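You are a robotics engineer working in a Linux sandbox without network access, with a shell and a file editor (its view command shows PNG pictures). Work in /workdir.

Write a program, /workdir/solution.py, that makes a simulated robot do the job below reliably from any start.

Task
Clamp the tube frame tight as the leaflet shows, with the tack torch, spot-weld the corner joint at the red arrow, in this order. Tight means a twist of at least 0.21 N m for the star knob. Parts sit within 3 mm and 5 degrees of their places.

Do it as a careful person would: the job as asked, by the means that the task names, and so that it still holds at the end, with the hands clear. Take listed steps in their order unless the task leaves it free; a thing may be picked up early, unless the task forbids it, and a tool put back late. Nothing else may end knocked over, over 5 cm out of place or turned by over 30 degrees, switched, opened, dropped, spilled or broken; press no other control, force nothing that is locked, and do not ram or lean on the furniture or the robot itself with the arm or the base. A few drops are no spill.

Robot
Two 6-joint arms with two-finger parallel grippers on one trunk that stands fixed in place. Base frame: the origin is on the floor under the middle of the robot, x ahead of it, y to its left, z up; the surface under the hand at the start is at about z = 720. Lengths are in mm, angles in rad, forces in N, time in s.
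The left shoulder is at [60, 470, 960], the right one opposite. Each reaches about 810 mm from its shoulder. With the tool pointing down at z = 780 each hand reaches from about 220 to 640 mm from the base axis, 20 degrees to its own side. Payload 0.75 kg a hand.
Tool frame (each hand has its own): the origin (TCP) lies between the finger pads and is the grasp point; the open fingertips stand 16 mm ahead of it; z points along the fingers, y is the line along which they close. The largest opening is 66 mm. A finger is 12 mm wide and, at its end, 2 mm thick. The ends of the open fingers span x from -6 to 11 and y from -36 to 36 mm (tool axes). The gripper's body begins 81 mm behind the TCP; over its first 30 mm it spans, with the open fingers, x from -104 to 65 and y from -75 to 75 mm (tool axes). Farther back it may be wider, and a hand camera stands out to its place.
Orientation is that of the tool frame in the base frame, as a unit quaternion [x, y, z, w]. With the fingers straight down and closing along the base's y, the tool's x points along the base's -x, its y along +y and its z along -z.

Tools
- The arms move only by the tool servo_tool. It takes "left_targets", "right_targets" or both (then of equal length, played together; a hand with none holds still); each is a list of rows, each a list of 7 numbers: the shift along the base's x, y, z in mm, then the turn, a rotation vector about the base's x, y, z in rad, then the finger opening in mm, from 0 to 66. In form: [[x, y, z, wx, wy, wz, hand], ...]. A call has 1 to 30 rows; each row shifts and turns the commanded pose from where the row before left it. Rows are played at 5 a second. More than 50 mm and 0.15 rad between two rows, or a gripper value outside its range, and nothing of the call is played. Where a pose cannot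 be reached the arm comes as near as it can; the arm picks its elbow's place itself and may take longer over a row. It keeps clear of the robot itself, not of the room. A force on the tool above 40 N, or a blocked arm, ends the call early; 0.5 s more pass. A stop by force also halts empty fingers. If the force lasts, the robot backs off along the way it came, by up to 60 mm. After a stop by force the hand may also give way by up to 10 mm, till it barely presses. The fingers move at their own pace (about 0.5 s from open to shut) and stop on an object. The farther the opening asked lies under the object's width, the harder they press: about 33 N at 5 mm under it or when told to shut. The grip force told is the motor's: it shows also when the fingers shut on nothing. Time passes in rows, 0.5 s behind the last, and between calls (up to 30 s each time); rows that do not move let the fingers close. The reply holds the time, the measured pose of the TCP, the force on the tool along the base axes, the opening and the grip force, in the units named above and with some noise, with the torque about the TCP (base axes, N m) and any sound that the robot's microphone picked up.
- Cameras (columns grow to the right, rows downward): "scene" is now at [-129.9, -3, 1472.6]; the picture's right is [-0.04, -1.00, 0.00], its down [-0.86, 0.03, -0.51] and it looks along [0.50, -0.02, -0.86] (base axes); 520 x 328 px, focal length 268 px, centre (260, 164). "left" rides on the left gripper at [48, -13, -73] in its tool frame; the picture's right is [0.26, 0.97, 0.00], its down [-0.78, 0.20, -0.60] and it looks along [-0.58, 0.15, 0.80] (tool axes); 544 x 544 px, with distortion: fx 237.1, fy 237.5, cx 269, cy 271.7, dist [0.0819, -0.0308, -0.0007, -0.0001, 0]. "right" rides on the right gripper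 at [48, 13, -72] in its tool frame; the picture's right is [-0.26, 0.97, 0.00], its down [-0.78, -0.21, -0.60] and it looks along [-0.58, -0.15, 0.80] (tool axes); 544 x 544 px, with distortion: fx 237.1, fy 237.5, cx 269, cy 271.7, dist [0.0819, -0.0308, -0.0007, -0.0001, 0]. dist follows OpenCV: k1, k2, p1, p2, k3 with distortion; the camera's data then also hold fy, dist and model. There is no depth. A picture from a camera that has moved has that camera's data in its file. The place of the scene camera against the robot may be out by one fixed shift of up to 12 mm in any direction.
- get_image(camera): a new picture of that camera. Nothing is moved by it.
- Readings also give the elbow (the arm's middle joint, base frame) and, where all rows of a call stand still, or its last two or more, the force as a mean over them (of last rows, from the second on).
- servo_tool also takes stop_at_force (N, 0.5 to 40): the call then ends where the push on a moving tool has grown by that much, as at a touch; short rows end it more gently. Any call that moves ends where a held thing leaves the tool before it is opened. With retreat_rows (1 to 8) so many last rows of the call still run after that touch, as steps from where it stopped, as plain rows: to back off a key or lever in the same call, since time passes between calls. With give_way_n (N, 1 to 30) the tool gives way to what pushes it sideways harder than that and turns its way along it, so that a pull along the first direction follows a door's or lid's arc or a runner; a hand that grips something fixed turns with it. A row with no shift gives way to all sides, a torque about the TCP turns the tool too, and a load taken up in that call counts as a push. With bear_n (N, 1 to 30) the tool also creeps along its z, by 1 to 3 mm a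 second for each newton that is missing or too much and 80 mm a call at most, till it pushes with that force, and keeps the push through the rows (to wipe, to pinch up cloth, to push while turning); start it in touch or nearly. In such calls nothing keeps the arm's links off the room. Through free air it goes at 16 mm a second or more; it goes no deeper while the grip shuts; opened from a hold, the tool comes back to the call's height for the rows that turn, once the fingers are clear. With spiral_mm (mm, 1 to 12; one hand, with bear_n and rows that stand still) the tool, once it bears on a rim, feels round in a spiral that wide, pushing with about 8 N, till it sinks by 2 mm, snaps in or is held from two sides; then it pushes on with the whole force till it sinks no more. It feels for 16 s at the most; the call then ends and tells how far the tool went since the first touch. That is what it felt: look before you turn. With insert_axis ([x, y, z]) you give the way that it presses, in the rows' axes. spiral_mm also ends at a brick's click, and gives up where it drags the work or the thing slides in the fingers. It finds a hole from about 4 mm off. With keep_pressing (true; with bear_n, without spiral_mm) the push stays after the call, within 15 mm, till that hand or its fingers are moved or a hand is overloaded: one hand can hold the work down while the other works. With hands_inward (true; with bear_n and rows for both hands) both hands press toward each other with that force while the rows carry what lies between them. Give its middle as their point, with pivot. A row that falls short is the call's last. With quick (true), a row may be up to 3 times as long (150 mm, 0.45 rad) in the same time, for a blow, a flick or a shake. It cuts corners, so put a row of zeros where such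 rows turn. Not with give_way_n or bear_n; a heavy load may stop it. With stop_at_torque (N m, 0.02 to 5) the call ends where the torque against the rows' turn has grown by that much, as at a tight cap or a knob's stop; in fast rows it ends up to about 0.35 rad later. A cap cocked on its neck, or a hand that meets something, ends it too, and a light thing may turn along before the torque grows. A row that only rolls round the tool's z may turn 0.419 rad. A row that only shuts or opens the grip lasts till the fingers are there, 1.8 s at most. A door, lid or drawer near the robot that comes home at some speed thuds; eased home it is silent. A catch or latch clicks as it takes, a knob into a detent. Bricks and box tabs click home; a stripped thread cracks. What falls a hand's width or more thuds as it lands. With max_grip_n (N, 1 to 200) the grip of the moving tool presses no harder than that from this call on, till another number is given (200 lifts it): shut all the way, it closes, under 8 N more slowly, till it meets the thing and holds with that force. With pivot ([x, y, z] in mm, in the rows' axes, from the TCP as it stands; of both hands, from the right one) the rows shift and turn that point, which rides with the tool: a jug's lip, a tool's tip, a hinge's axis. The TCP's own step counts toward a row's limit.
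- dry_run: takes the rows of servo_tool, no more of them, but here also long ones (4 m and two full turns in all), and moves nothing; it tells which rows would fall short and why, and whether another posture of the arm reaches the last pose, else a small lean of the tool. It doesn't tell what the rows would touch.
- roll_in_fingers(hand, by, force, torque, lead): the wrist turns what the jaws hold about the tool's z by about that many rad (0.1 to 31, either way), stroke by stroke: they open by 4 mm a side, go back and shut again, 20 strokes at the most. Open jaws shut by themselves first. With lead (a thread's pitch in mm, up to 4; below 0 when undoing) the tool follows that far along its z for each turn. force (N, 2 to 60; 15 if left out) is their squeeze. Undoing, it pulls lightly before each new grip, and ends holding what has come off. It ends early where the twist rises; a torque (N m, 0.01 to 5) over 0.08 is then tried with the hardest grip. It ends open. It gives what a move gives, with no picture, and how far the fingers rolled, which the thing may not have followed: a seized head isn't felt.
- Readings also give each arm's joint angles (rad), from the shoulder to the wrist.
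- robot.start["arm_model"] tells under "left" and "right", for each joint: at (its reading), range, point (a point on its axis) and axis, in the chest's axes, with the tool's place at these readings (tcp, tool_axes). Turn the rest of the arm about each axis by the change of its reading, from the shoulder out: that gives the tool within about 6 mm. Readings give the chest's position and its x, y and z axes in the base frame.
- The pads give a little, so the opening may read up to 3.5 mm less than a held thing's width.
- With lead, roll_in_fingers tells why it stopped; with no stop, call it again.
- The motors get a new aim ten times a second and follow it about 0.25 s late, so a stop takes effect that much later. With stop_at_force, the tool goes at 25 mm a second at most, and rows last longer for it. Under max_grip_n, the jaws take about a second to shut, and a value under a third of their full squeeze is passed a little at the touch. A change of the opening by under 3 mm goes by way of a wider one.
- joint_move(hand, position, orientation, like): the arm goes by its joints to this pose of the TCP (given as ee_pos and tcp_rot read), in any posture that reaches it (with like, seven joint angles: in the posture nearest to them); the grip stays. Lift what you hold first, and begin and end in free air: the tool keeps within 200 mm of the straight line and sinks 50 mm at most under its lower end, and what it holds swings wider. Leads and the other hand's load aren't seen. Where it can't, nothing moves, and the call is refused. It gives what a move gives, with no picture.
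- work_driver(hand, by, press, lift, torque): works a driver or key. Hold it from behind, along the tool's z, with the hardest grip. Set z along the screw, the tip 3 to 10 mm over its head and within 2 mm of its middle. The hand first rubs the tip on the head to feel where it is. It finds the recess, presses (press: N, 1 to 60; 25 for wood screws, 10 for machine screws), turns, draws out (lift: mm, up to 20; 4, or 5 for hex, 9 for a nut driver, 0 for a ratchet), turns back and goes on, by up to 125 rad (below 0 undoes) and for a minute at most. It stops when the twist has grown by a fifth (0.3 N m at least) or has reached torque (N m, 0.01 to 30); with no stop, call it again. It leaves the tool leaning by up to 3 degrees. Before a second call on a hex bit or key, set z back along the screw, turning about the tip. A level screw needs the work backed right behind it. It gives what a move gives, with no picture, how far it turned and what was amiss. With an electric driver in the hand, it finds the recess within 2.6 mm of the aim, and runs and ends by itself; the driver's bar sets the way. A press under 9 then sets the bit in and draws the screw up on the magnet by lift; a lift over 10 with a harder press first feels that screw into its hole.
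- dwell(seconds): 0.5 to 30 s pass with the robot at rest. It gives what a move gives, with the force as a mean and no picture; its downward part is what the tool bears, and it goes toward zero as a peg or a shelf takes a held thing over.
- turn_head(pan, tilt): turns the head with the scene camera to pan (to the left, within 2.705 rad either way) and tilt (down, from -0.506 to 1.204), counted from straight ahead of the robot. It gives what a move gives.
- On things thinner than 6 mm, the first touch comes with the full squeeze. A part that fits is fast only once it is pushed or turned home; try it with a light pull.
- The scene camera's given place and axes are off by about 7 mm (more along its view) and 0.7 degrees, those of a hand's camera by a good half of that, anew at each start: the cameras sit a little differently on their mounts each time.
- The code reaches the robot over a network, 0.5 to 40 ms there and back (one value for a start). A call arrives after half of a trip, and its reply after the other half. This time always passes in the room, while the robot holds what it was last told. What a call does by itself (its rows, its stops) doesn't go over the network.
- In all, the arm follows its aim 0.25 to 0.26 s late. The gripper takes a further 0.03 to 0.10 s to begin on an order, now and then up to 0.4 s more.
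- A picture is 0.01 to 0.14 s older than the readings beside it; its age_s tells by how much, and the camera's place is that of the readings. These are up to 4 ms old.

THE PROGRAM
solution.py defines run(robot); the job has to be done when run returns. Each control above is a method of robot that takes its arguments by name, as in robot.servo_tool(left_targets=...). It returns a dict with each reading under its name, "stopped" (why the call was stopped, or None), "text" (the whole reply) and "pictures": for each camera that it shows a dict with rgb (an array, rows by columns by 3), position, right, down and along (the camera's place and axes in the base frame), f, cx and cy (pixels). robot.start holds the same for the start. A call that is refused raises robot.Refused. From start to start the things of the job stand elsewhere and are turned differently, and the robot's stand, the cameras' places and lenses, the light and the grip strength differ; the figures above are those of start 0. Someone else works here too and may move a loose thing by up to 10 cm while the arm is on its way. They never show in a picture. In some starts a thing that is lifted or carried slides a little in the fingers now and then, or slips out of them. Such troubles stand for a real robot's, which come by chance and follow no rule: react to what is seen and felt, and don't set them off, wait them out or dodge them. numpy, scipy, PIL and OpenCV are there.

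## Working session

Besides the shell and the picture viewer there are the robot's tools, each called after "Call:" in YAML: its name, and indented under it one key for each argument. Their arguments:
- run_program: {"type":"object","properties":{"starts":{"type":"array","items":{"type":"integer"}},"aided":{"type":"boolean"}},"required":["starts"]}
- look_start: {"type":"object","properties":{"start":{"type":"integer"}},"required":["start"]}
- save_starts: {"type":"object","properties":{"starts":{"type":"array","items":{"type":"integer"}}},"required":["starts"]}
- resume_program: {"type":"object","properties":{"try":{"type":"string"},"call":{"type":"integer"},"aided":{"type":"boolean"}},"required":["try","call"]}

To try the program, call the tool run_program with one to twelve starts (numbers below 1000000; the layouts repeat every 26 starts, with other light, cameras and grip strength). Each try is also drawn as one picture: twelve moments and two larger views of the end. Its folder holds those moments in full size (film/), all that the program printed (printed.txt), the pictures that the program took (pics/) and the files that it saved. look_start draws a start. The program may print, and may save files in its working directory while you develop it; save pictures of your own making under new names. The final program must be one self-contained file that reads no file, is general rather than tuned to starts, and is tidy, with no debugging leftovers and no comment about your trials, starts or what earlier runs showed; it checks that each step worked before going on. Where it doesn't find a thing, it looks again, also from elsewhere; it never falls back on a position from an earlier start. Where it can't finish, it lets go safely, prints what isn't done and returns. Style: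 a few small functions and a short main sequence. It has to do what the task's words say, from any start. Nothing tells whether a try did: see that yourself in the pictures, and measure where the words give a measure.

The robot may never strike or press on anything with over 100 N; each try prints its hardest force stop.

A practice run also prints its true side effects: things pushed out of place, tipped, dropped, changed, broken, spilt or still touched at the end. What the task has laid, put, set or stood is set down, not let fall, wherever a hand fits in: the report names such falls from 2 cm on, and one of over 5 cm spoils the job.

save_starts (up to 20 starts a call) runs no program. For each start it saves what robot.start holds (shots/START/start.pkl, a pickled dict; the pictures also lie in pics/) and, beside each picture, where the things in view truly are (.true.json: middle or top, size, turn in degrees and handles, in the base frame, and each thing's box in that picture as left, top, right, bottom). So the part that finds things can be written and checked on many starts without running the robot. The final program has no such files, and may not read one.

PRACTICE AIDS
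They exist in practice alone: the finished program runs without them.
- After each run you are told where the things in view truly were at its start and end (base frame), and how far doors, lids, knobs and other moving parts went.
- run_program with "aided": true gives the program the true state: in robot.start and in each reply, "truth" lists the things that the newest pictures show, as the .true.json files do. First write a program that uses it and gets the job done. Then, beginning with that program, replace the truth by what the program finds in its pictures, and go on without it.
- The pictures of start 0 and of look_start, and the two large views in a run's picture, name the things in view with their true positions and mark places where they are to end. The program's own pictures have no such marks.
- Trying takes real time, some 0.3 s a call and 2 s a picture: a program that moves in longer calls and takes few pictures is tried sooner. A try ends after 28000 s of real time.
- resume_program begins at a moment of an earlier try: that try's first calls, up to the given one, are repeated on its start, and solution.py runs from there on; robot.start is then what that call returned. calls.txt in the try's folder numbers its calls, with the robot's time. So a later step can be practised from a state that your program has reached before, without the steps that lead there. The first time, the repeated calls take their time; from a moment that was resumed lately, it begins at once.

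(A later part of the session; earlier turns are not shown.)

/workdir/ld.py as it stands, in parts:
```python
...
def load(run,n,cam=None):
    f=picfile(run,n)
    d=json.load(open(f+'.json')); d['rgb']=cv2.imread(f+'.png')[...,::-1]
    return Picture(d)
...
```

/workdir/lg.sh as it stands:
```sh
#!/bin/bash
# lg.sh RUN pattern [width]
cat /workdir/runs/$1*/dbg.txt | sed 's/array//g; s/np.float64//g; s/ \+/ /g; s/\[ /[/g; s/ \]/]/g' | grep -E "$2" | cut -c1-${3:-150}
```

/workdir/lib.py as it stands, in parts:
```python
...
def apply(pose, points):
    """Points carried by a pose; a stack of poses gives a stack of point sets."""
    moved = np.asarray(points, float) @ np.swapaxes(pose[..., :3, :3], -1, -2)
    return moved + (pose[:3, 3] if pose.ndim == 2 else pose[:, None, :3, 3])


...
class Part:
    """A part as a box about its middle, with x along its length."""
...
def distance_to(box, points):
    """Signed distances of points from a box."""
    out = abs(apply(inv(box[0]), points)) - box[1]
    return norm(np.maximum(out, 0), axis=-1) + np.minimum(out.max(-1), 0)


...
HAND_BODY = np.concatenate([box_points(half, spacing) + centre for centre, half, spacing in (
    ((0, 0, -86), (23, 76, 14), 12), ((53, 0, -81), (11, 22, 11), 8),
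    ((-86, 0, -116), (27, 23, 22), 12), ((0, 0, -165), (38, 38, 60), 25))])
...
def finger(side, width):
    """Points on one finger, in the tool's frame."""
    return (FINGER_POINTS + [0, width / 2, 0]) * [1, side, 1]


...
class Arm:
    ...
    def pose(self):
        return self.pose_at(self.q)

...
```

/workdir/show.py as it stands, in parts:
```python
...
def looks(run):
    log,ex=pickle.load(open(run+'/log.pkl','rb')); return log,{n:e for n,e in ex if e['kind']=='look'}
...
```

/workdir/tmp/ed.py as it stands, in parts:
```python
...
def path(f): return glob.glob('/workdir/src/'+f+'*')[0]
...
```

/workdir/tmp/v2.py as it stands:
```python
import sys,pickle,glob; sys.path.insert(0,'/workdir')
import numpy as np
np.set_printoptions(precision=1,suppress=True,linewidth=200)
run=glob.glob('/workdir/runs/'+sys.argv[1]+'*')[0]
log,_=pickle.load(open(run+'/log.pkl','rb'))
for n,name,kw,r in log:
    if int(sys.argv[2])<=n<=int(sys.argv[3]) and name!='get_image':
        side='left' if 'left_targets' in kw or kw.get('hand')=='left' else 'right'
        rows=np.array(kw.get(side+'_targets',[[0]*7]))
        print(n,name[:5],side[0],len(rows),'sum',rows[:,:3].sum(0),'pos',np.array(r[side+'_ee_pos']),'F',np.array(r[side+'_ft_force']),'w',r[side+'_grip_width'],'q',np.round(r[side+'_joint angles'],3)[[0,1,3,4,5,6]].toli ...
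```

Call:
run_program:
  starts: [87,93,70,85,69,72,68,71,73,75,76,77]
  aided: true

```text
start 87: the program ran to its end; ended at 1594 s after 883 calls; force stops 0; side effects: none; picture: runs/053_start87/film.png
truly, at the start (base frame, mm): long tube middle [508.0, 164.0, 730.0], turned 1.0 degrees; long tube middle [533.0, 214.0, 730.0], turned -3.0 degrees; cross tube middle [429.0, 267.0, 730.0], turned 3.0 degrees; cross tube middle [658.0, 269.0, 730.0], turned 0.0 degrees; cross tube middle [446.0, 329.0, 730.0], turned -4.0 degrees; cross tube middle [634.0, 329.0, 730.0], turned 11.0 degrees; short tube middle [354.0, -167.0, 730.0], turned 86.0 degrees; short tube middle [410.0, -345.0, 730.0], turned 0.0 degrees; short tube middle [533.0, -293.0, 730.0], turned 0.0 degrees; short tube middle [442.0, -408.0, 730.0], turned 52.0 degrees; short tube middle [693.0, -269.0, 730.0], turned 22.0 degrees; short tube middle [621.0, -386.0, 730.0], turned 7.0 degrees; clamp bar middle [587.0, 415.0, 725.0], turned 9.0 degrees; star knob middle [521.0, -372.0, 730.0], turned -69.0 degrees; star knob middle [462.0, -492.0, 730.0], turned -112.0 degrees; tack torch middle [547.0, -480.0, 800.0], turned 180.0 degrees
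truly, at the end (base frame, mm): long tube middle [425.0, -60.0, 742.0], turned -90.0 degrees; long tube middle [605.0, -60.0, 742.0], turned 90.0 degrees; cross tube middle [516.0, -210.0, 742.0], turned -180.0 degrees; cross tube middle [515.0, 90.0, 742.0], turned 0.0 degrees; cross tube middle [515.0, -110.0, 742.0], turned -180.0 degrees; cross tube middle [516.0, -10.0, 742.0], turned 0.0 degrees; short tube middle [550.0, 40.0, 742.0], turned 90.0 degrees; short tube middle [480.0, -161.0, 742.0], turned -90.0 degrees; short tube middle [480.0, 39.0, 742.0], turned 90.0 degrees; short tube middle [480.0, -61.0, 742.0], turned -90.0 degrees; short tube middle [550.0, -161.0, 742.0], turned 90.0 degrees; short tube middle [550.0, -60.0, 742.0], turned 90.0 degrees; clamp bar middle [515.0, -60.0, 757.0], turned -90.0 degrees; star knob middle [515.0, 40.0, 772.0], turned -75.0 degrees; star knob middle [515.0, -160.0, 772.0], turned -123.0 degrees; tack torch middle [548.0, -481.0, 800.0], turned -180.0 degrees
The knob is tight at 0.35 N m.
The knob is tight at 0.33 N m.
Looking again: no bead shows on the joint.
real 1291 s

start 93: the program ran to its end; ended at 2319 s after 1303 calls; force stops 2, the hardest at 40 N; side effects: fr short3 on the floor; picture: runs/053_start93/film.png
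truly, at the start (base frame, mm): long tube middle [522.0, 156.0, 730.0], turned -4.0 degrees; long tube middle [540.0, 213.0, 730.0], turned 1.0 degrees; cross tube middle [448.0, 266.0, 730.0], turned -4.0 degrees; cross tube middle [632.0, 271.0, 730.0], turned 2.0 degrees; cross tube middle [450.0, 322.0, 730.0], turned 3.0 degrees; cross tube middle [636.0, 321.0, 730.0], turned 4.0 degrees; short tube middle [414.0, -344.0, 730.0], turned -120.0 degrees; short tube middle [358.0, -367.0, 730.0], turned 88.0 degrees; short tube middle [583.0, -260.0, 730.0], turned 0.0 degrees; short tube middle [393.0, -264.0, 730.0], turned -11.0 degrees; short tube middle [730.0, -281.0, 730.0], turned 13.0 degrees; short tube middle [597.0, -328.0, 730.0], turned 31.0 degrees; clamp bar middle [514.0, 425.0, 725.0], turned -15.0 degrees; star knob middle [499.0, -292.0, 730.0], turned 2.0 degrees; star knob middle [525.0, -559.0, 730.0], turned -43.0 degrees; tack torch middle [547.0, -480.0, 800.0], turned 180.0 degrees
truly, at the end (base frame, mm): long tube middle [425.0, -60.0, 742.0], turned -90.0 degrees; long tube middle [605.0, -60.0, 742.0], turned -90.0 degrees; cross tube middle [516.0, -210.0, 742.0], turned -180.0 degrees; cross tube middle [515.0, 90.0, 742.0], turned 0.0 degrees; cross tube middle [516.0, -110.0, 742.0], turned 180.0 degrees; cross tube middle [515.0, -10.0, 742.0], turned 0.0 degrees; short tube middle [480.0, -160.0, 742.0], turned 90.0 degrees; short tube middle [550.0, -59.0, 742.0], turned -90.0 degrees; short tube middle [480.0, 40.0, 742.0], turned 90.0 degrees; short tube middle [332.0, 26.0, 10.0], turned -160.0 degrees; short tube middle [550.0, 40.0, 742.0], turned 90.0 degrees; short tube middle [550.0, -160.0, 742.0], turned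 90.0 degrees; clamp bar middle [514.0, 425.0, 725.0], turned -15.0 degrees; star knob middle [499.0, -292.0, 730.0], turned 2.0 degrees; star knob middle [525.0, -559.0, 730.0], turned -43.0 degrees; tack torch middle [547.0, -480.0, 800.0], turned 180.0 degrees
Looking again: the long tube slipped out.
Looking again: the cross tube is not in its seat.
Looking again: the short tube slipped out.
Looking again: no short tube is within reach.
Looking again: no short tube is within reach.
Looking again: no short tube is within reach.
Looking again: no short tube is within reach.
Looking again: no short tube is within reach.
Looking again: no short tube is within reach.
Looking again: no short tube is within reach.
Looking again: no short tube is within reach.
Looking again: no short tube is within reach.
Looking again: no short tube is within reach.
Stopped, as too many troubles. Not done: lay tubes, lay bar, tighten knobs, tack joint
real 2048 s

start 70: the program ran to its end; ended at 1773 s after 1047 calls; force stops 0; side effects: none; picture: runs/053_start70/film.png
truly, at the start (base frame, mm): long tube middle [546.0, 155.0, 730.0], turned 3.0 degrees; long tube middle [519.0, 227.0, 730.0], turned -3.0 degrees; cross tube middle [435.0, 273.0, 730.0], turned 1.0 degrees; cross tube middle [616.0, 274.0, 730.0], turned -1.0 degrees; cross tube middle [369.0, 416.0, 730.0], turned -93.0 degrees; cross tube middle [598.0, 317.0, 730.0], turned 2.0 degrees; short tube middle [392.0, -276.0, 730.0], turned -4.0 degrees; short tube middle [420.0, -434.0, 730.0], turned 70.0 degrees; short tube middle [501.0, -271.0, 730.0], turned -18.0 degrees; short tube middle [524.0, -350.0, 730.0], turned -103.0 degrees; short tube middle [674.0, -275.0, 730.0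], turned 32.0 degrees; short tube middle [643.0, -386.0, 730.0], turned -115.0 degrees; clamp bar middle [563.0, 406.0, 725.0], turned -14.0 degrees; star knob middle [348.0, -79.0, 730.0], turned -100.0 degrees; star knob middle [529.0, -552.0, 730.0], turned 90.0 degrees; tack torch middle [548.0, -480.0, 800.0], turned -180.0 degrees
truly, at the end (base frame, mm): long tube middle [425.0, -60.0, 742.0], turned -90.0 degrees; long tube middle [605.0, -59.0, 742.0], turned 90.0 degrees; cross tube middle [516.0, -210.0, 742.0], turned -180.0 degrees; cross tube middle [515.0, 91.0, 742.0], turned 0.0 degrees; cross tube middle [516.0, -10.0, 742.0], turned -180.0 degrees; cross tube middle [514.0, -110.0, 742.0], turned -180.0 degrees; short tube middle [480.0, 41.0, 742.0], turned -90.0 degrees; short tube middle [480.0, -60.0, 742.0], turned -90.0 degrees; short tube middle [550.0, 41.0, 742.0], turned -90.0 degrees; short tube middle [480.0, -161.0, 742.0], turned -90.0 degrees; short tube middle [550.0, -161.0, 742.0], turned 90.0 degrees; short tube middle [550.0, -60.0, 742.0], turned 90.0 degrees; clamp bar middle [514.0, -59.0, 757.0], turned -90.0 degrees; star knob middle [515.0, 40.0, 772.0], turned -82.0 degrees; star knob middle [515.0, -160.0, 772.0], turned 49.0 degrees; tack torch middle [547.0, -479.0, 800.0], turned 180.0 degrees
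Looking again: the cross tube is not in its seat.
Looking again: the cross tube is not where it was.
Looking again: the cross tube is not in its seat.
Looking again: the cross tube is not in its seat.
Looking again: the short tube slipped out.
The knob is tight at 0.37 N m.
The knob is tight at 0.37 N m.
real 1456 s

start 85: the program ran to its end; ended at 1566 s after 838 calls; force stops 1, the hardest at 40 N; side effects: none; picture: runs/053_start85/film.png
truly, at the start (base frame, mm): long tube middle [600.0, 210.0, 730.0], turned -173.0 degrees; long tube middle [548.0, 280.0, 730.0], turned 2.0 degrees; cross tube middle [421.0, 336.0, 730.0], turned -2.0 degrees; cross tube middle [621.0, 335.0, 730.0], turned 3.0 degrees; cross tube middle [427.0, 394.0, 730.0], turned -2.0 degrees; cross tube middle [650.0, 377.0, 730.0], turned -1.0 degrees; short tube middle [386.0, -216.0, 730.0], turned -4.0 degrees; short tube middle [427.0, -274.0, 730.0], turned -9.0 degrees; short tube middle [533.0, -259.0, 730.0], turned 175.0 degrees; short tube middle [490.0, -339.0, 730.0], turned 152.0 degrees; short tube middle [684.0, -232.0, 730.0], turned -28.0 degrees; short tube middle [639.0, -333.0, 730.0], turned -28.0 degrees; clamp bar middle [589.0, 503.0, 725.0], turned -157.0 degrees; star knob middle [454.0, -415.0, 730.0], turned -165.0 degrees; star knob middle [384.0, -366.0, 730.0], turned -161.0 degrees; tack torch middle [547.0, -430.0, 800.0], turned 180.0 degrees
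truly, at the end (base frame, mm): long tube middle [425.0, -10.0, 742.0], turned 90.0 degrees; long tube middle [605.0, -10.0, 742.0], turned -90.0 degrees; cross tube middle [516.0, -160.0, 742.0], turned -180.0 degrees; cross tube middle [516.0, 140.0, 742.0], turned 0.0 degrees; cross tube middle [515.0, 40.0, 742.0], turned 0.0 degrees; cross tube middle [516.0, -60.0, 742.0], turned 180.0 degrees; short tube middle [550.0, 91.0, 742.0], turned 90.0 degrees; short tube middle [480.0, -111.0, 742.0], turned -90.0 degrees; short tube middle [480.0, 90.0, 742.0], turned -90.0 degrees; short tube middle [550.0, -9.0, 742.0], turned -90.0 degrees; short tube middle [550.0, -111.0, 742.0], turned 90.0 degrees; short tube middle [480.0, -10.0, 742.0], turned 90.0 degrees; clamp bar middle [515.0, -10.0, 757.0], turned 90.0 degrees; star knob middle [515.0, -110.0, 772.0], turned 81.0 degrees; star knob middle [515.0, 90.0, 772.0], turned -68.0 degrees; tack torch middle [549.0, -431.0, 800.0], turned -180.0 degrees
The knob is tight at 0.38 N m.
The knob is tight at 0.34 N m.
real 1237 s

start 69: the program ran to its end; ended at 1737 s after 1013 calls; force stops 0; side effects: none; picture: runs/053_start69/film.png
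truly, at the start (base frame, mm): long tube middle [517.0, 115.0, 730.0], turned -8.0 degrees; long tube middle [520.0, 181.0, 730.0], turned 0.0 degrees; cross tube middle [445.0, 225.0, 730.0], turned 0.0 degrees; cross tube middle [666.0, 231.0, 730.0], turned -7.0 degrees; cross tube middle [460.0, 273.0, 730.0], turned 0.0 degrees; cross tube middle [635.0, 275.0, 730.0], turned 0.0 degrees; short tube middle [418.0, -358.0, 730.0], turned -29.0 degrees; short tube middle [422.0, -439.0, 730.0], turned -176.0 degrees; short tube middle [532.0, -330.0, 730.0], turned -10.0 degrees; short tube middle [542.0, -387.0, 730.0], turned -9.0 degrees; short tube middle [694.0, -353.0, 730.0], turned -71.0 degrees; short tube middle [641.0, -459.0, 730.0], turned 73.0 degrees; clamp bar middle [616.0, 379.0, 725.0], turned 165.0 degrees; star knob middle [492.0, -624.0, 730.0], turned -93.0 degrees; tack torch middle [547.0, -530.0, 800.0], turned 180.0 degrees; frame jig middle [515.0, -110.0, 746.0], turned -90.0 degrees
truly, at the end (base frame, mm): long tube middle [425.0, -110.0, 742.0], turned -90.0 degrees; long tube middle [605.0, -110.0, 742.0], turned -90.0 degrees; cross tube middle [515.0, -260.0, 742.0], turned -180.0 degrees; cross tube middle [515.0, -160.0, 742.0], turned 180.0 degrees; cross tube middle [516.0, 40.0, 742.0], turned 0.0 degrees; cross tube middle [516.0, -60.0, 742.0], turned 180.0 degrees; short tube middle [480.0, -9.0, 742.0], turned -90.0 degrees; short tube middle [480.0, -210.0, 742.0], turned -90.0 degrees; short tube middle [550.0, -9.0, 742.0], turned 90.0 degrees; short tube middle [550.0, -210.0, 742.0], turned -90.0 degrees; short tube middle [550.0, -110.0, 742.0], turned 90.0 degrees; short tube middle [480.0, -111.0, 742.0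], turned -90.0 degrees; clamp bar middle [514.0, -111.0, 757.0], turned 90.0 degrees; star knob middle [515.0, -210.0, 772.0], turned 45.0 degrees; star knob middle [515.0, -10.0, 772.0], turned -99.0 degrees; tack torch middle [552.0, -530.0, 800.0], turned -179.0 degrees
Looking again: the star knob slipped out.
The knob is tight at 0.31 N m.
The knob is tight at 0.36 N m.
real 1422 s

start 72: the program ran to its end; ended at 1552 s after 865 calls; force stops 1, the hardest at 40 N; side effects: none; picture: runs/053_start72/film.png
truly, at the start (base frame, mm): long tube middle [474.0, 130.0, 730.0], turned -3.0 degrees; long tube middle [503.0, 184.0, 730.0], turned 2.0 degrees; cross tube middle [395.0, 225.0, 730.0], turned 0.0 degrees; cross tube middle [584.0, 234.0, 730.0], turned 2.0 degrees; cross tube middle [399.0, 280.0, 730.0], turned -4.0 degrees; cross tube middle [574.0, 280.0, 730.0], turned -3.0 degrees; short tube middle [286.0, -354.0, 730.0], turned -93.0 degrees; short tube middle [372.0, -342.0, 730.0], turned -126.0 degrees; short tube middle [468.0, -323.0, 730.0], turned 0.0 degrees; short tube middle [558.0, -413.0, 730.0], turned 6.0 degrees; short tube middle [613.0, -244.0, 730.0], turned 91.0 degrees; short tube middle [594.0, -357.0, 730.0], turned -174.0 degrees; clamp bar middle [498.0, 342.0, 725.0], turned 5.0 degrees; star knob middle [348.0, -537.0, 730.0], turned -159.0 degrees; star knob middle [409.0, -434.0, 730.0], turned -39.0 degrees; tack torch middle [497.0, -530.0, 800.0], turned 180.0 degrees
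truly, at the end (base frame, mm): long tube middle [375.0, -110.0, 742.0], turned -90.0 degrees; long tube middle [555.0, -110.0, 742.0], turned 90.0 degrees; cross tube middle [466.0, -260.0, 742.0], turned -180.0 degrees; cross tube middle [464.0, 40.0, 742.0], turned 0.0 degrees; cross tube middle [464.0, -160.0, 742.0], turned -180.0 degrees; cross tube middle [464.0, -60.0, 742.0], turned -180.0 degrees; short tube middle [430.0, -110.0, 742.0], turned -90.0 degrees; short tube middle [430.0, -211.0, 742.0], turned -90.0 degrees; short tube middle [430.0, -10.0, 742.0], turned -90.0 degrees; short tube middle [500.0, -109.0, 742.0], turned 90.0 degrees; short tube middle [500.0, -10.0, 742.0], turned 90.0 degrees; short tube middle [500.0, -211.0, 742.0], turned -90.0 degrees; clamp bar middle [464.0, -111.0, 757.0], turned -90.0 degrees; star knob middle [465.0, -210.0, 772.0], turned -5.0 degrees; star knob middle [465.0, -10.0, 772.0], turned -16.0 degrees; tack torch middle [497.0, -531.0, 800.0], turned -180.0 degrees
The knob is tight at 0.36 N m.
The knob is tight at 0.35 N m.
real 1275 s

start 68: the program ran to its end; ended at 1521 s after 825 calls; force stops 1, the hardest at 40 N; side effects: none; picture: runs/053_start68/film.png
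truly, at the start (base frame, mm): long tube middle [465.0, 276.0, 730.0], turned 0.0 degrees; long tube middle [417.0, 336.0, 730.0], turned 0.0 degrees; cross tube middle [345.0, 374.0, 730.0], turned -1.0 degrees; cross tube middle [562.0, 406.0, 730.0], turned 3.0 degrees; cross tube middle [362.0, 416.0, 730.0], turned 1.0 degrees; cross tube middle [541.0, 481.0, 730.0], turned -5.0 degrees; short tube middle [281.0, -161.0, 730.0], turned 179.0 degrees; short tube middle [289.0, -230.0, 730.0], turned -91.0 degrees; short tube middle [377.0, -239.0, 730.0], turned 13.0 degrees; short tube middle [329.0, -383.0, 730.0], turned 26.0 degrees; short tube middle [409.0, -184.0, 730.0], turned 11.0 degrees; short tube middle [572.0, -234.0, 730.0], turned -40.0 degrees; clamp bar middle [426.0, 572.0, 725.0], turned 163.0 degrees; star knob middle [315.0, -487.0, 730.0], turned 71.0 degrees; star knob middle [630.0, -162.0, 730.0], turned 101.0 degrees; tack torch middle [447.0, -380.0, 800.0], turned 180.0 degrees
truly, at the end (base frame, mm): long tube middle [325.0, 40.0, 742.0], turned -90.0 degrees; long tube middle [505.0, 40.0, 742.0], turned 90.0 degrees; cross tube middle [416.0, -110.0, 742.0], turned 180.0 degrees; cross tube middle [415.0, -10.0, 742.0], turned 0.0 degrees; cross tube middle [415.0, 190.0, 742.0], turned 0.0 degrees; cross tube middle [415.0, 90.0, 742.0], turned 0.0 degrees; short tube middle [380.0, 141.0, 742.0], turned 90.0 degrees; short tube middle [380.0, -61.0, 742.0], turned 90.0 degrees; short tube middle [450.0, -61.0, 742.0], turned -90.0 degrees; short tube middle [380.0, 41.0, 742.0], turned 90.0 degrees; short tube middle [450.0, 141.0, 742.0], turned -90.0 degrees; short tube middle [450.0, 41.0, 742.0], turned 90.0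 degrees; clamp bar middle [414.0, 41.0, 757.0], turned 90.0 degrees; star knob middle [415.0, -60.0, 772.0], turned 174.0 degrees; star knob middle [415.0, 140.0, 772.0], turned 171.0 degrees; tack torch middle [524.0, -248.0, 739.0], turned 95.0 degrees
The knob is tight at 0.36 N m.
The knob is tight at 0.48 N m.
Looking again: the tack torch is not where it was.
Looking again: the tack torch is not where it was.
Looking again: the tack torch is not where it was.
Looking again: the tack torch is not where it was.
Looking again: the tack torch is not where it was.
Looking again: the tack torch is not where it was.
Looking again: the tack torch is not where it was.
Looking again: the tack torch is not where it was.
Looking again: the tack torch is not where it was.
Looking again: the tack torch is not where it was.
Stopped, as too many troubles. Not done: tack joint
real 1200 s

start 71: the program ran to its end; ended at 1563 s after 899 calls; force stops 0; side effects: none; picture: runs/053_start71/film.png
truly, at the start (base frame, mm): long tube middle [455.0, 157.0, 730.0], turned 0.0 degrees; long tube middle [459.0, 211.0, 730.0], turned 6.0 degrees; cross tube middle [393.0, 282.0, 730.0], turned 3.0 degrees; cross tube middle [586.0, 285.0, 730.0], turned 1.0 degrees; cross tube middle [392.0, 327.0, 730.0], turned -5.0 degrees; cross tube middle [603.0, 334.0, 730.0], turned -7.0 degrees; short tube middle [363.0, -301.0, 730.0], turned 9.0 degrees; short tube middle [430.0, -397.0, 730.0], turned 19.0 degrees; short tube middle [478.0, -269.0, 730.0], turned 6.0 degrees; short tube middle [468.0, -320.0, 730.0], turned -5.0 degrees; short tube middle [695.0, -179.0, 730.0], turned 44.0 degrees; short tube middle [623.0, -357.0, 730.0], turned -19.0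 degrees; clamp bar middle [470.0, 418.0, 725.0], turned -11.0 degrees; star knob middle [325.0, -510.0, 730.0], turned 110.0 degrees; star knob middle [517.0, -425.0, 730.0], turned 34.0 degrees; tack torch middle [497.0, -480.0, 800.0], turned 180.0 degrees
truly, at the end (base frame, mm): long tube middle [375.0, -60.0, 742.0], turned 90.0 degrees; long tube middle [555.0, -60.0, 742.0], turned -90.0 degrees; cross tube middle [465.0, 90.0, 742.0], turned 0.0 degrees; cross tube middle [466.0, -210.0, 742.0], turned -180.0 degrees; cross tube middle [466.0, -110.0, 742.0], turned -180.0 degrees; cross tube middle [465.0, -10.0, 742.0], turned 0.0 degrees; short tube middle [430.0, -161.0, 742.0], turned 90.0 degrees; short tube middle [430.0, -59.0, 742.0], turned 90.0 degrees; short tube middle [430.0, 41.0, 742.0], turned 90.0 degrees; short tube middle [500.0, -161.0, 742.0], turned -90.0 degrees; short tube middle [500.0, 40.0, 742.0], turned 90.0 degrees; short tube middle [500.0, -60.0, 742.0], turned 90.0 degrees; clamp bar middle [465.0, -59.0, 757.0], turned 90.0 degrees; star knob middle [465.0, -160.0, 772.0], turned -41.0 degrees; star knob middle [465.0, 40.0, 772.0], turned 113.0 degrees; tack torch middle [501.0, -481.0, 800.0], turned -180.0 degrees
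Looking again: the cross tube slipped out.
The knob is tight at 0.38 N m.
The knob is tight at 0.35 N m.
real 1275 s

start 73: the program ran to its end; ended at 1373 s after 767 calls; force stops 0; side effects: none; picture: runs/053_start73/film.png
truly, at the start (base frame, mm): long tube middle [415.0, 231.0, 730.0], turned -2.0 degrees; long tube middle [435.0, 275.0, 730.0], turned 0.0 degrees; cross tube middle [353.0, 322.0, 730.0], turned -8.0 degrees; cross tube middle [535.0, 325.0, 730.0], turned 0.0 degrees; cross tube middle [341.0, 370.0, 730.0], turned 1.0 degrees; cross tube middle [539.0, 417.0, 730.0], turned 9.0 degrees; short tube middle [285.0, -246.0, 730.0], turned -16.0 degrees; short tube middle [283.0, -388.0, 730.0], turned -24.0 degrees; short tube middle [412.0, -255.0, 730.0], turned 1.0 degrees; short tube middle [355.0, -314.0, 730.0], turned 31.0 degrees; short tube middle [653.0, -166.0, 730.0], turned 7.0 degrees; short tube middle [620.0, -218.0, 730.0], turned 14.0 degrees; clamp bar middle [425.0, 490.0, 725.0], turned -7.0 degrees; star knob middle [568.0, -283.0, 730.0], turned -42.0 degrees; tack torch middle [447.0, -430.0, 800.0], turned 180.0 degrees; frame jig middle [415.0, -10.0, 746.0], turned -90.0 degrees
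truly, at the end (base frame, mm): long tube middle [325.0, -10.0, 742.0], turned -90.0 degrees; long tube middle [505.0, -10.0, 742.0], turned 90.0 degrees; cross tube middle [416.0, -160.0, 742.0], turned 180.0 degrees; cross tube middle [416.0, 140.0, 742.0], turned 0.0 degrees; cross tube middle [414.0, -60.0, 742.0], turned -180.0 degrees; cross tube middle [414.0, 40.0, 742.0], turned 0.0 degrees; short tube middle [380.0, -111.0, 742.0], turned 90.0 degrees; short tube middle [380.0, -9.0, 742.0], turned 90.0 degrees; short tube middle [380.0, 91.0, 742.0], turned -90.0 degrees; short tube middle [450.0, -9.0, 742.0], turned -90.0 degrees; short tube middle [450.0, 90.0, 742.0], turned 90.0 degrees; short tube middle [450.0, -111.0, 742.0], turned 90.0 degrees; clamp bar middle [414.0, -10.0, 757.0], turned 90.0 degrees; star knob middle [415.0, 90.0, 772.0], turned -33.0 degrees; star knob middle [415.0, -110.0, 772.0], turned 14.0 degrees; tack torch middle [448.0, -430.0, 800.0], turned 180.0 degrees
Looking again: the cross tube is not where it was.
The knob is tight at 0.34 N m.
The knob is tight at 0.40 N m.
real 1123 s

start 75: the program ran to its end; ended at 1440 s after 809 calls; force stops 1, the hardest at 40 N; side effects: none; picture: runs/053_start75/film.png
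truly, at the start (base frame, mm): long tube middle [503.0, 257.0, 730.0], turned 3.0 degrees; long tube middle [483.0, 332.0, 730.0], turned -1.0 degrees; cross tube middle [385.0, 374.0, 730.0], turned 2.0 degrees; cross tube middle [585.0, 375.0, 730.0], turned 0.0 degrees; cross tube middle [396.0, 466.0, 730.0], turned 148.0 degrees; cross tube middle [588.0, 431.0, 730.0], turned -11.0 degrees; short tube middle [357.0, -199.0, 730.0], turned 9.0 degrees; short tube middle [391.0, -252.0, 730.0], turned 7.0 degrees; short tube middle [483.0, -190.0, 730.0], turned -11.0 degrees; short tube middle [515.0, -314.0, 730.0], turned -1.0 degrees; short tube middle [693.0, -149.0, 730.0], turned 31.0 degrees; short tube middle [488.0, -262.0, 730.0], turned 20.0 degrees; clamp bar middle [459.0, 555.0, 725.0], turned -1.0 degrees; star knob middle [431.0, -457.0, 730.0], turned -67.0 degrees; star knob middle [339.0, -377.0, 730.0], turned -37.0 degrees; tack torch middle [497.0, -380.0, 800.0], turned 180.0 degrees
truly, at the end (base frame, mm): long tube middle [555.0, 40.0, 742.0], turned -90.0 degrees; long tube middle [375.0, 40.0, 742.0], turned -90.0 degrees; cross tube middle [464.0, -110.0, 742.0], turned -180.0 degrees; cross tube middle [465.0, 190.0, 742.0], turned 0.0 degrees; cross tube middle [466.0, 90.0, 742.0], turned 180.0 degrees; cross tube middle [465.0, -10.0, 742.0], turned 0.0 degrees; short tube middle [430.0, 141.0, 742.0], turned 90.0 degrees; short tube middle [430.0, -61.0, 742.0], turned -90.0 degrees; short tube middle [500.0, 141.0, 742.0], turned -90.0 degrees; short tube middle [430.0, 39.0, 742.0], turned 90.0 degrees; short tube middle [500.0, 39.0, 742.0], turned 90.0 degrees; short tube middle [500.0, -61.0, 742.0], turned -90.0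 degrees; clamp bar middle [465.0, 40.0, 757.0], turned 90.0 degrees; star knob middle [465.0, -60.0, 772.0], turned -37.0 degrees; star knob middle [465.0, 140.0, 772.0], turned 136.0 degrees; tack torch middle [499.0, -381.0, 800.0], turned -180.0 degrees
Looking again: the long tube is not where it was.
Looking again: the fingers did not get down to the star knob.
The knob is tight at 0.41 N m.
The knob is tight at 0.32 N m.
real 1137 s

start 76: the program ran to its end; ended at 1439 s after 779 calls; force stops 0; side effects: none; picture: runs/053_start76/film.png
truly, at the start (base frame, mm): long tube middle [465.0, 250.0, 730.0], turned -176.0 degrees; long tube middle [453.0, 320.0, 730.0], turned 1.0 degrees; cross tube middle [386.0, 374.0, 730.0], turned 11.0 degrees; cross tube middle [595.0, 380.0, 730.0], turned -7.0 degrees; cross tube middle [379.0, 429.0, 730.0], turned -1.0 degrees; cross tube middle [572.0, 435.0, 730.0], turned 1.0 degrees; short tube middle [345.0, -236.0, 730.0], turned -118.0 degrees; short tube middle [435.0, -233.0, 730.0], turned 0.0 degrees; short tube middle [464.0, -182.0, 730.0], turned 1.0 degrees; short tube middle [475.0, -305.0, 730.0], turned 72.0 degrees; short tube middle [644.0, -189.0, 730.0], turned 25.0 degrees; short tube middle [590.0, -288.0, 730.0], turned -4.0 degrees; clamp bar middle [526.0, 496.0, 725.0], turned -5.0 degrees; star knob middle [357.0, -424.0, 730.0], turned -3.0 degrees; star knob middle [382.0, -319.0, 730.0], turned -15.0 degrees; tack torch middle [497.0, -380.0, 800.0], turned 180.0 degrees
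truly, at the end (base frame, mm): long tube middle [375.0, 40.0, 742.0], turned 90.0 degrees; long tube middle [555.0, 40.0, 742.0], turned 90.0 degrees; cross tube middle [465.0, -110.0, 742.0], turned 180.0 degrees; cross tube middle [466.0, 190.0, 742.0], turned 0.0 degrees; cross tube middle [465.0, -10.0, 742.0], turned 180.0 degrees; cross tube middle [466.0, 90.0, 742.0], turned 0.0 degrees; short tube middle [430.0, -61.0, 742.0], turned 90.0 degrees; short tube middle [430.0, 140.0, 742.0], turned 90.0 degrees; short tube middle [500.0, 140.0, 742.0], turned 90.0 degrees; short tube middle [430.0, 40.0, 742.0], turned -90.0 degrees; short tube middle [500.0, -61.0, 742.0], turned 90.0 degrees; short tube middle [500.0, 40.0, 742.0], turned 90.0 degrees; clamp bar middle [464.0, 41.0, 757.0], turned 90.0 degrees; star knob middle [465.0, -60.0, 772.0], turned 67.0 degrees; star knob middle [465.0, 140.0, 772.0], turned -162.0 degrees; tack torch middle [497.0, -380.0, 800.0], turned 179.0 degrees
Looking again: the short tube is not where it was.
The knob is tight at 0.39 N m.
The knob is tight at 0.35 N m.
real 1135 s

start 77: the program ran to its end; ended at 1452 s after 812 calls; force stops 2, the hardest at 40 N; side effects: none; picture: runs/053_start77/film.png
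truly, at the start (base frame, mm): long tube middle [510.0, 158.0, 730.0], turned 1.0 degrees; long tube middle [505.0, 215.0, 730.0], turned 7.0 degrees; cross tube middle [377.0, 288.0, 730.0], turned -1.0 degrees; cross tube middle [604.0, 277.0, 730.0], turned -2.0 degrees; cross tube middle [404.0, 325.0, 730.0], turned -1.0 degrees; cross tube middle [668.0, 341.0, 730.0], turned 13.0 degrees; short tube middle [333.0, -284.0, 730.0], turned -156.0 degrees; short tube middle [369.0, -341.0, 730.0], turned -1.0 degrees; short tube middle [484.0, -291.0, 730.0], turned -178.0 degrees; short tube middle [486.0, -350.0, 730.0], turned 149.0 degrees; short tube middle [648.0, -282.0, 730.0], turned -3.0 degrees; short tube middle [564.0, -368.0, 730.0], turned 90.0 degrees; clamp bar middle [454.0, 415.0, 725.0], turned 7.0 degrees; star knob middle [340.0, -397.0, 730.0], turned -32.0 degrees; star knob middle [410.0, -529.0, 730.0], turned 83.0 degrees; tack torch middle [497.0, -480.0, 800.0], turned 180.0 degrees
truly, at the end (base frame, mm): long tube middle [375.0, -60.0, 742.0], turned -90.0 degrees; long tube middle [555.0, -60.0, 742.0], turned -90.0 degrees; cross tube middle [465.0, -210.0, 742.0], turned -180.0 degrees; cross tube middle [466.0, 90.0, 742.0], turned 0.0 degrees; cross tube middle [466.0, -110.0, 742.0], turned -180.0 degrees; cross tube middle [465.0, -10.0, 742.0], turned 0.0 degrees; short tube middle [430.0, 40.0, 742.0], turned 90.0 degrees; short tube middle [430.0, -161.0, 742.0], turned 90.0 degrees; short tube middle [500.0, 40.0, 742.0], turned 90.0 degrees; short tube middle [500.0, -161.0, 742.0], turned 90.0 degrees; short tube middle [500.0, -60.0, 742.0], turned 90.0 degrees; short tube middle [430.0, -60.0, 742.0], turned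 90.0 degrees; clamp bar middle [464.0, -59.0, 757.0], turned 90.0 degrees; star knob middle [465.0, 40.0, 772.0], turned 27.0 degrees; star knob middle [465.0, -160.0, 772.0], turned -163.0 degrees; tack torch middle [500.0, -481.0, 800.0], turned 180.0 degrees
The knob is tight at 0.35 N m.
The knob is tight at 0.34 N m.
real 1138 s
```

```bash
cd /workdir && ./lg.sh 053_start68 '.' 200 | sed -n '/CHECKPOINT/h;${x;p}' ; ./lg.sh 053_start68 '.' 200 | tac | sed '/CHECKPOINT/q' | tac | head -24; python3 - <<'E'
import pickle
log,ex=pickle.load(open('/workdir/runs/053_start68/log.pkl','rb'))
last=None
for n,name,kw,r in log:
    for t in r.get('truth') or []:
        if t['name']=='tack torch':
            k=(t['centre'],t['yaw'],t['tilt'])
            if k!=last: print(n,r.get('t'),name,t); last=k
E
```

```text
[766 1398s] CHECKPOINT 766 t 1398.2
[766 1398s] CHECKPOINT 766 t 1398.2
[770 1405s] refind tack torch [0.03 -0.02 -0.02 -0.06 -0.02] (260, 11, 61, 11) [0.71 -2.4 -0.32 -0. 0.15 0.86] T-err [-48. -132.72 82.88] yaw 85.5 tilt 89/0.1
[770 1405s] AGAIN the tack torch is not where it was
[772 1408s] survey [('tac', 19, -297, 90, -84)]
[776 1416s] refind tack torch [0.08 -0. 0.06 -0.01 0.03] (274, 24, 99, 7) [7.92 0.91 3.73 -0. -2.09 -0.88] T-err [-88.31 -17.07 86.93] yaw -0.1 tilt 89/2.1
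[776 1416s] AGAIN the tack torch is not where it was
[778 1421s] survey [('tac', 19, -297, 90, -84)]
[782 1428s] refind tack torch [0.05 0.02 0.04 -0.02 -0.] (276, 23, 99, 4) [7.76 1.63 3.45 -0. -2.04 -1.29] T-err [-87.54 -16.92 86.65] yaw -0.6 tilt 89/2.0
[782 1428s] AGAIN the tack torch is not where it was
[784 1433s] survey [('tac', 19, -297, 90, -84)]
[788 1441s] refind tack torch [0.06 -0. 0.03 -0.01 -0.] (276, 24, 99, 4) [6.45 0.3 2.75 -0. -1.59 -0.23] T-err [-89.07 -15.78 85.95] yaw 0.5 tilt 89/1.6
[788 1441s] AGAIN the tack torch is not where it was
[790 1446s] survey [('tac', 19, -297, 90, -84)]
[794 1453s] refind tack torch [0.05 0.02 0.03 -0.03 -0.] (274, 23, 99, 4) [8.72 1.39 2.99 -0. -1.73 -1.44] T-err [-87.68 -17.96 86.19] yaw -0.7 tilt 89/1.7
[794 1453s] AGAIN the tack torch is not where it was
[796 1459s] survey [('tac', 19, -297, 90, -84)]
[800 1466s] refind tack torch [0.07 0.02 0.04 -0.03 0.01] (261, 23, 99, 5) [7.66 0.31 3.46 -0. -1.85 -0.76] T-err [-88.9 -16.97 86.66] yaw 0.0 tilt 89/1.9
[800 1466s] AGAIN the tack torch is not where it was
[802 1471s] survey [('tac', 19, -297, 90, -84)]
[806 1478s] refind tack torch [0.07 -0. 0.04 -0.02 -0.] (277, 24, 99, 4) [6.81 1.2 3.17 -0. -1.8 -1.21] T-err [-88.06 -16.09 86.37] yaw -0.4 tilt 89/1.8
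[806 1478s] AGAIN the tack torch is not where it was
[808 1484s] survey [('tac', 19, -297, 90, -84)]
[812 1491s] refind tack torch [0.07 -0.01 0.04 -0.01 0.01] (264, 22, 99, 5) [7.83 0.2 3.54 -0. -1.7 -0.29] T-err [-89.02 -17.1 86.74] yaw 0.4 tilt 89/1.7
[812 1491s] AGAIN the tack torch is not where it was
1 2.0 joint_move {'name': 'tack torch', 'centre': [447.0, -380.0, 800.0], 'size': [267.0, 32.0, 81.0], 'yaw': 180.0, 'tilt': 0, 'foot_top_z': [760.0, 841.0], 'handles': [[475.0, -380.0, 823.0]]}
433 723.2 servo_tool {'name': 'tack torch', 'centre': [447.0, -379.0, 800.0], 'size': [267.0, 32.0, 81.0], 'yaw': 179.0, 'tilt': 0, 'foot_top_z': [760.0, 841.0], 'handles': [[475.0, -380.0, 823.0]]}
434 724.9 servo_tool {'name': 'tack torch', 'centre': [447.0, -380.0, 805.0], 'size': [267.0, 32.0, 81.0], 'yaw': 179.0, 'tilt': 3, 'foot_top_z': [757.0, 853.0], 'handles': [[476.0, -380.0, 826.0]]}
436 727.0 servo_tool {'name': 'tack torch', 'centre': [490.0, -375.0, 808.0], 'size': [267.0, 32.0, 81.0], 'yaw': 167.0, 'tilt': 19, 'foot_top_z': [758.0, 857.0], 'handles': [[519.0, -374.0, 828.0]]}
439 733.8 servo_tool {'name': 'tack torch', 'centre': [524.0, -248.0, 739.0], 'size': [267.0, 32.0, 81.0], 'yaw': 95.0, 'tilt': 89, 'foot_top_z': [719.0, 759.0], 'handles': [[505.0, -278.0, 739.0]]}
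```

View /workdir/runs/053_start68/film.png

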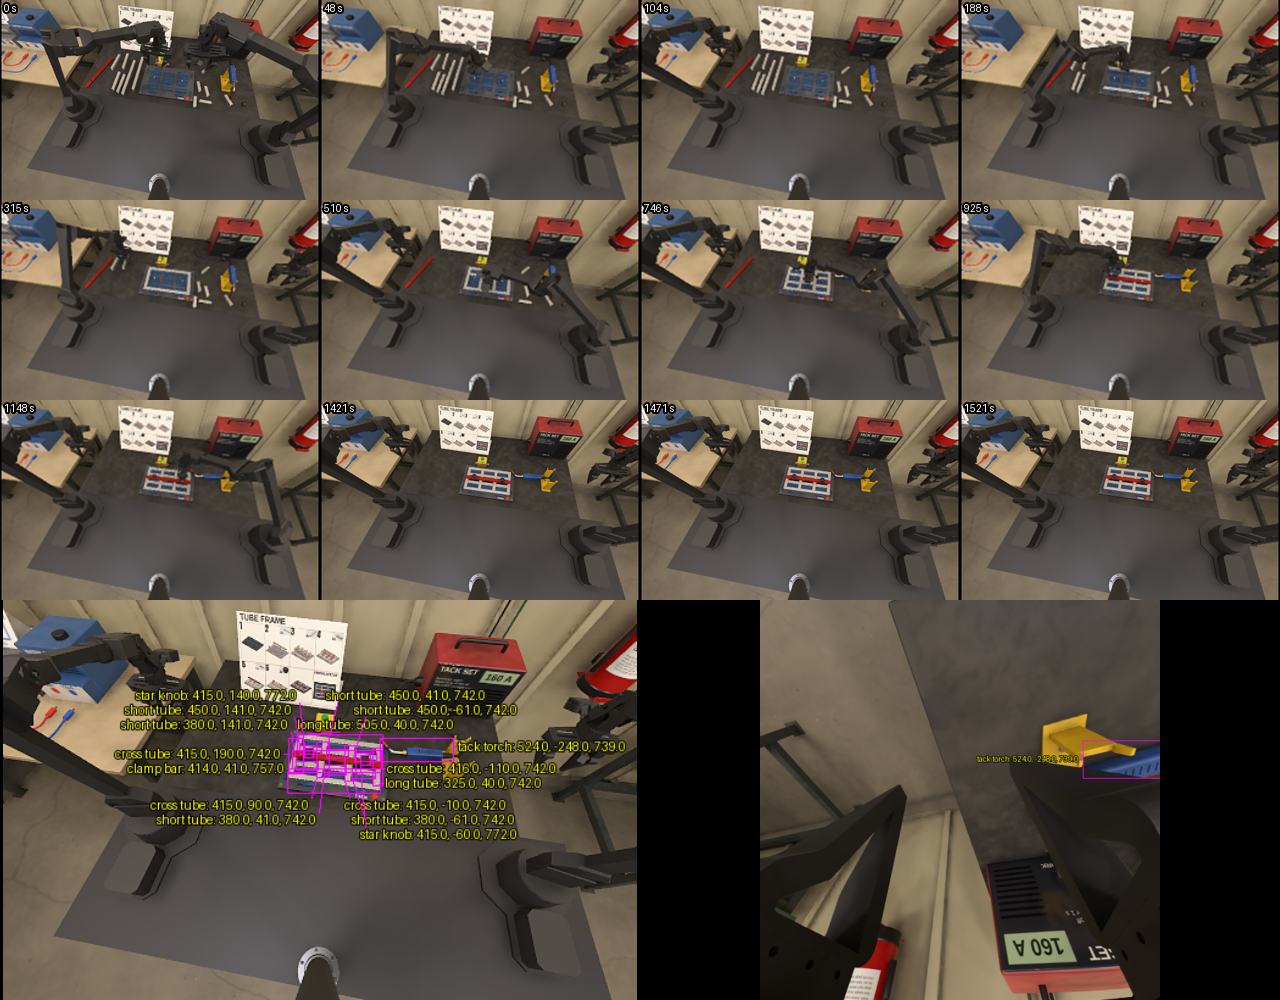

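```bash
cd /workdir && ./lg.sh 053_start68 '^\[(4[1-4].) ' 200 | head -30; python3 tmp/v2.py 053_start68 426 440; python3 show.py -1,3 53:68 431 435 438 2>&1 | tail -1; grep -n get_image runs/053_start68/calls.txt | awk -F: '$1>424 && $1<445'
```

```text
[412 692s] watch 0 0.84 (33, 32, 1, 0) [-0. -0. 0.13 0. -0.42 -0.] T-err [-0.23 -1.1 0.73] yaw 0.4 tilt 1/1.0
[414 693s] watch 0 0.84 (33, 31, 0, 0) [-0. -0. 0.12 0. -0.77 0.] T-err [-0.33 -0.82 0.47] yaw 0.2 tilt 7/6.5
[414 693s] steer [1.56 -0.44 -1.82 1.55 -0.11 -0.72]
[415 699s] wiggle [0.37 0.64 0.92 0.37 0.77 0.79]
[416 700s] press [0.09 0.51 2.13 0.09 0.61 2.68]
[417 700s] press [0.09 0.51 2.23 0.09 0.61 2.78]
[418 701s] press [0.15 0.52 1.73 0.14 0.62 2.17]
[419 701s] watch 0 0.84 (34, 34, 0, 0) [-0. -0. 0.19 0. -0.4 -0.] T-err [0.43 -1.06 0.15] yaw 0.1 tilt 0/0.2
[419 701s] in? [0.06 0.36 2.15 0.06 0.44 2.14]
[426 708s] check 0.84 (96, 96, 0, 0) [0.01 -0.01 0.21 0.01 -0.15 0.3] T-err [-0.08 -1. 0.26] yaw -0.1 tilt 0/0.1
[426 708s] CHECKPOINT 426 t 708.4
[426 708s] LEG short tube [-35. 0.] from [-85. -421. -2.] right s 0.0 lean 12.0 cost [8.12 5.89 1.23] True
[428 718s] refind short tube [1. 0.94 0.96 0.19 0.23] (69, 63, 24, 5) [-1.93 -0.18 -0. 0. 0. -0.65] T-err [-0.48 0.5 -0.] yaw 0.4 tilt 0/0.0
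[430 720s] refind short tube [0.75 0.4 0.93 0.41 0.23] (56, 56, 24, 5) [0.56 0.18 -0. 0. 0. 0.] T-err [-0.06 0.91 -0.] yaw 0.4 tilt 0/0.0
[433 723s] gripped 19.0 [-3.16 -2.75 1.79] 32.7
[435 725s] watch 0 0.58 (29, 28, 16, 8) [2.87 0.33 0.56 -0. -0.18 -0.12] T-err [7.21 1.56 -0.65] yaw 0.3 tilt 10/9.2
[435 725s] watch -7 0.82 (34, 32, 8, 8) [-2.57 -0.28 -0.4 -0.02 -2.71 0.17] T-err [2.03 -0.26 -1.53] yaw 1.0 tilt 10/9.7
[435 725s] tight travel -6.276924244091731 -6.22690911438335
[436 727s] cut short right stopped in row 6 (right hand): the force on the tool passed its limit at 40 N (the readings are from after the stop); the commanded pose is now the measured one t: 727.0
[440 734s] watch 0 0.83 (42, 35, 8, 7) [-0.39 0.01 -0.83 -0. 0.57 -0.] T-err [0.11 0.19 -0.18] yaw -0.3 tilt 4/0.9
[442 736s] watch 0 0.81 (42, 34, 8, 7) [-0.39 0.01 -0.82 -0. 0.55 -0.] T-err [0.07 0.25 0.56] yaw 0.3 tilt 5/7.3
[442 736s] steer [-0.58 -0.31 -3.33 -0.58 0.06 -3.26]
[443 742s] wiggle [0.37 0.23 1.69 0.37 -0.15 1.77]
[444 743s] press [0.67 0.53 1.99 0.67 0.15 2.08]
[445 743s] press [0.36 0.16 3.19 0.36 -0.15 2.83]
[446 744s] press [0.75 0.03 4.39 0.75 -0.08 4.03]
[447 744s] watch 0 0.83 (42, 35, 0, 0) [-0. 0.01 -0.77 -0. 0.32 -0.] T-err [0.26 0.73 -0.36] yaw -0.1 tilt 3/0.2
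[447 744s] in? [1.74 -0.22 4.62 1.74 -0.36 4.66]
427 servo r 24 sum [-106.3 -414.2  -56.1] pos [ 287.7 -375.3  829.8] F [ 7.8  5.3 -4.6] w 66.0 q [0.562, -0.063, 2.557, -0.389, 0.574, 0.75] 
429 servo r 8 sum [ 46.5 -13.3 -59.9] pos [ 331.  -392.6  774. ] F [-7.7 -2.1  5.5] w 42.8 q [0.426, 0.227, 2.471, -0.593, 0.379, 0.862] 
431 servo r 2 sum [-0.9  0.5 -5.9] pos [ 332.  -392.4  767.5] F [-4.5 -0.9  5.5] w 42.8 q [0.426, 0.253, 2.47, -0.641, 0.356, 0.911] 
432 servo r 3 sum [  0.   -1.2 -21.7] pos [ 332.7 -393.5  745.2] F [-3.7 -2.8  6.3] w 42.8 q [0.426, 0.342, 2.47, -0.85, 0.29, 1.129] 
433 servo r 1 sum [0. 0. 0.] pos [ 334.3 -395.8  745.4] F [-2.2 -8.4  5.9] w 19.0 q [0.421, 0.344, 2.47, -0.873, 0.293, 1.175] 
434 servo r 6 sum [-5.1  0.7 35. ] pos [ 325.8 -392.3  775. ] F [  8.5   1.1 -10.4] w 18.7 q [0.435, 0.213, 2.491, -0.606, 0.372, 0.878] 
436 servo r 20 sum [ 50.8 449.3  21.5] pos [ 343.6 -388.   762.2] F [ 8.2  5.1 -6.6] w 19.0 q [0.435, 0.321, 2.365, -0.524, 0.468, 0.813] stopped in row 6 (right hand): the force on the tool passed its limit at 40 N (the readings are from after the stop); the commanded pose is now the measured one
437 servo r 6 sum [ 9.6  7.3 53.5] pos [ 346.3 -386.6  813.2] F [-1.8 -1.9 -8.6] w 19.0 q [0.429, 0.14, 2.367, -0.401, 0.59, 0.679] 
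438 joint r 1 sum [0 0 0] pos [ 346.3 -386.4  813.8] F [-1.1 -0.9 -3.9] w 19.0 q [0.429, 0.138, 2.365, -0.396, 0.595, 0.674] 
439 servo r 19 sum [ 32.4 442.6 -13.3] pos [385.1  53.4 797. ] F [-17.  -23.7   0.9] w 19.0 q [0.969, 1.152, 0.532, 0.148, 1.363, -0.574] 
KeyError: 431
426:426 708.4 s get_image
428:428 717.7 s get_image
430:430 720.0 s get_image
435:435 724.9 s get_image
440:440 733.8 s get_image
442:442 735.8 s get_image
```

```bash
cd /workdir && python3 show.py -1.5,2 53:68 428 430 435 440; python3 - <<'E'
import sys; sys.path.insert(0,'/workdir')
from show import *
log,L=looks('/workdir/runs/053_start68')
for n in (428,430,435):
    e=L[n]; T=e['tool']; tor=[Part(k,p) for k,p in e['parts'] if k=='tack torch'][0]
    print(n,T[:3,3],'x',T[:3,0],'z',T[:3,2],'torch',tor.pose[:3,3])
    for nm,pts in (('f-',finger(-1,e['width'])),('f+',finger(1,e['width'])),('body',HAND_BODY)):
        P=apply(T,pts)
        for i,b in enumerate(tor.boxes):
            d=distance_to(b,P); print('   ',nm,i,round(d.min(),1),pts[d.argmin()]) if d.min()<15 else 0
E
```

```text
428 [-126.64 -406.14   99.92] x [-0.95 -0.23 -0.22] z [ 0.25 -0.1  -0.96] torch [  60.31 -418.32   90.2 ]
430 [ -85.23 -420.43   43.24] x [-0.95 -0.22 -0.21] z [ 0.24 -0.12 -0.96] torch [  60.31 -418.32   90.2 ]
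    f- 1 9.4 [-27.  -25.3 -44. ]
    f- 2 9.4 [-26.55 -24.34 -34.  ]
    f+ 2 7.3 [14.47 22.28  1.  ]
435 [ -90.11 -419.82   44.09] x [-0.95 -0.23 -0.21] z [ 0.24 -0.11 -0.96] torch [  60.31 -418.32   90.2 ]
    f- 1 0.9 [-26.55 -12.29 -34.  ]
    f- 2 -2.5 [-24.29 -12.   -29.  ]
    f+ 1 13.4 [-24.29  12.   -29.  ]
    f+ 2 -2.2 [-0.78  9.64 11.  ]
```

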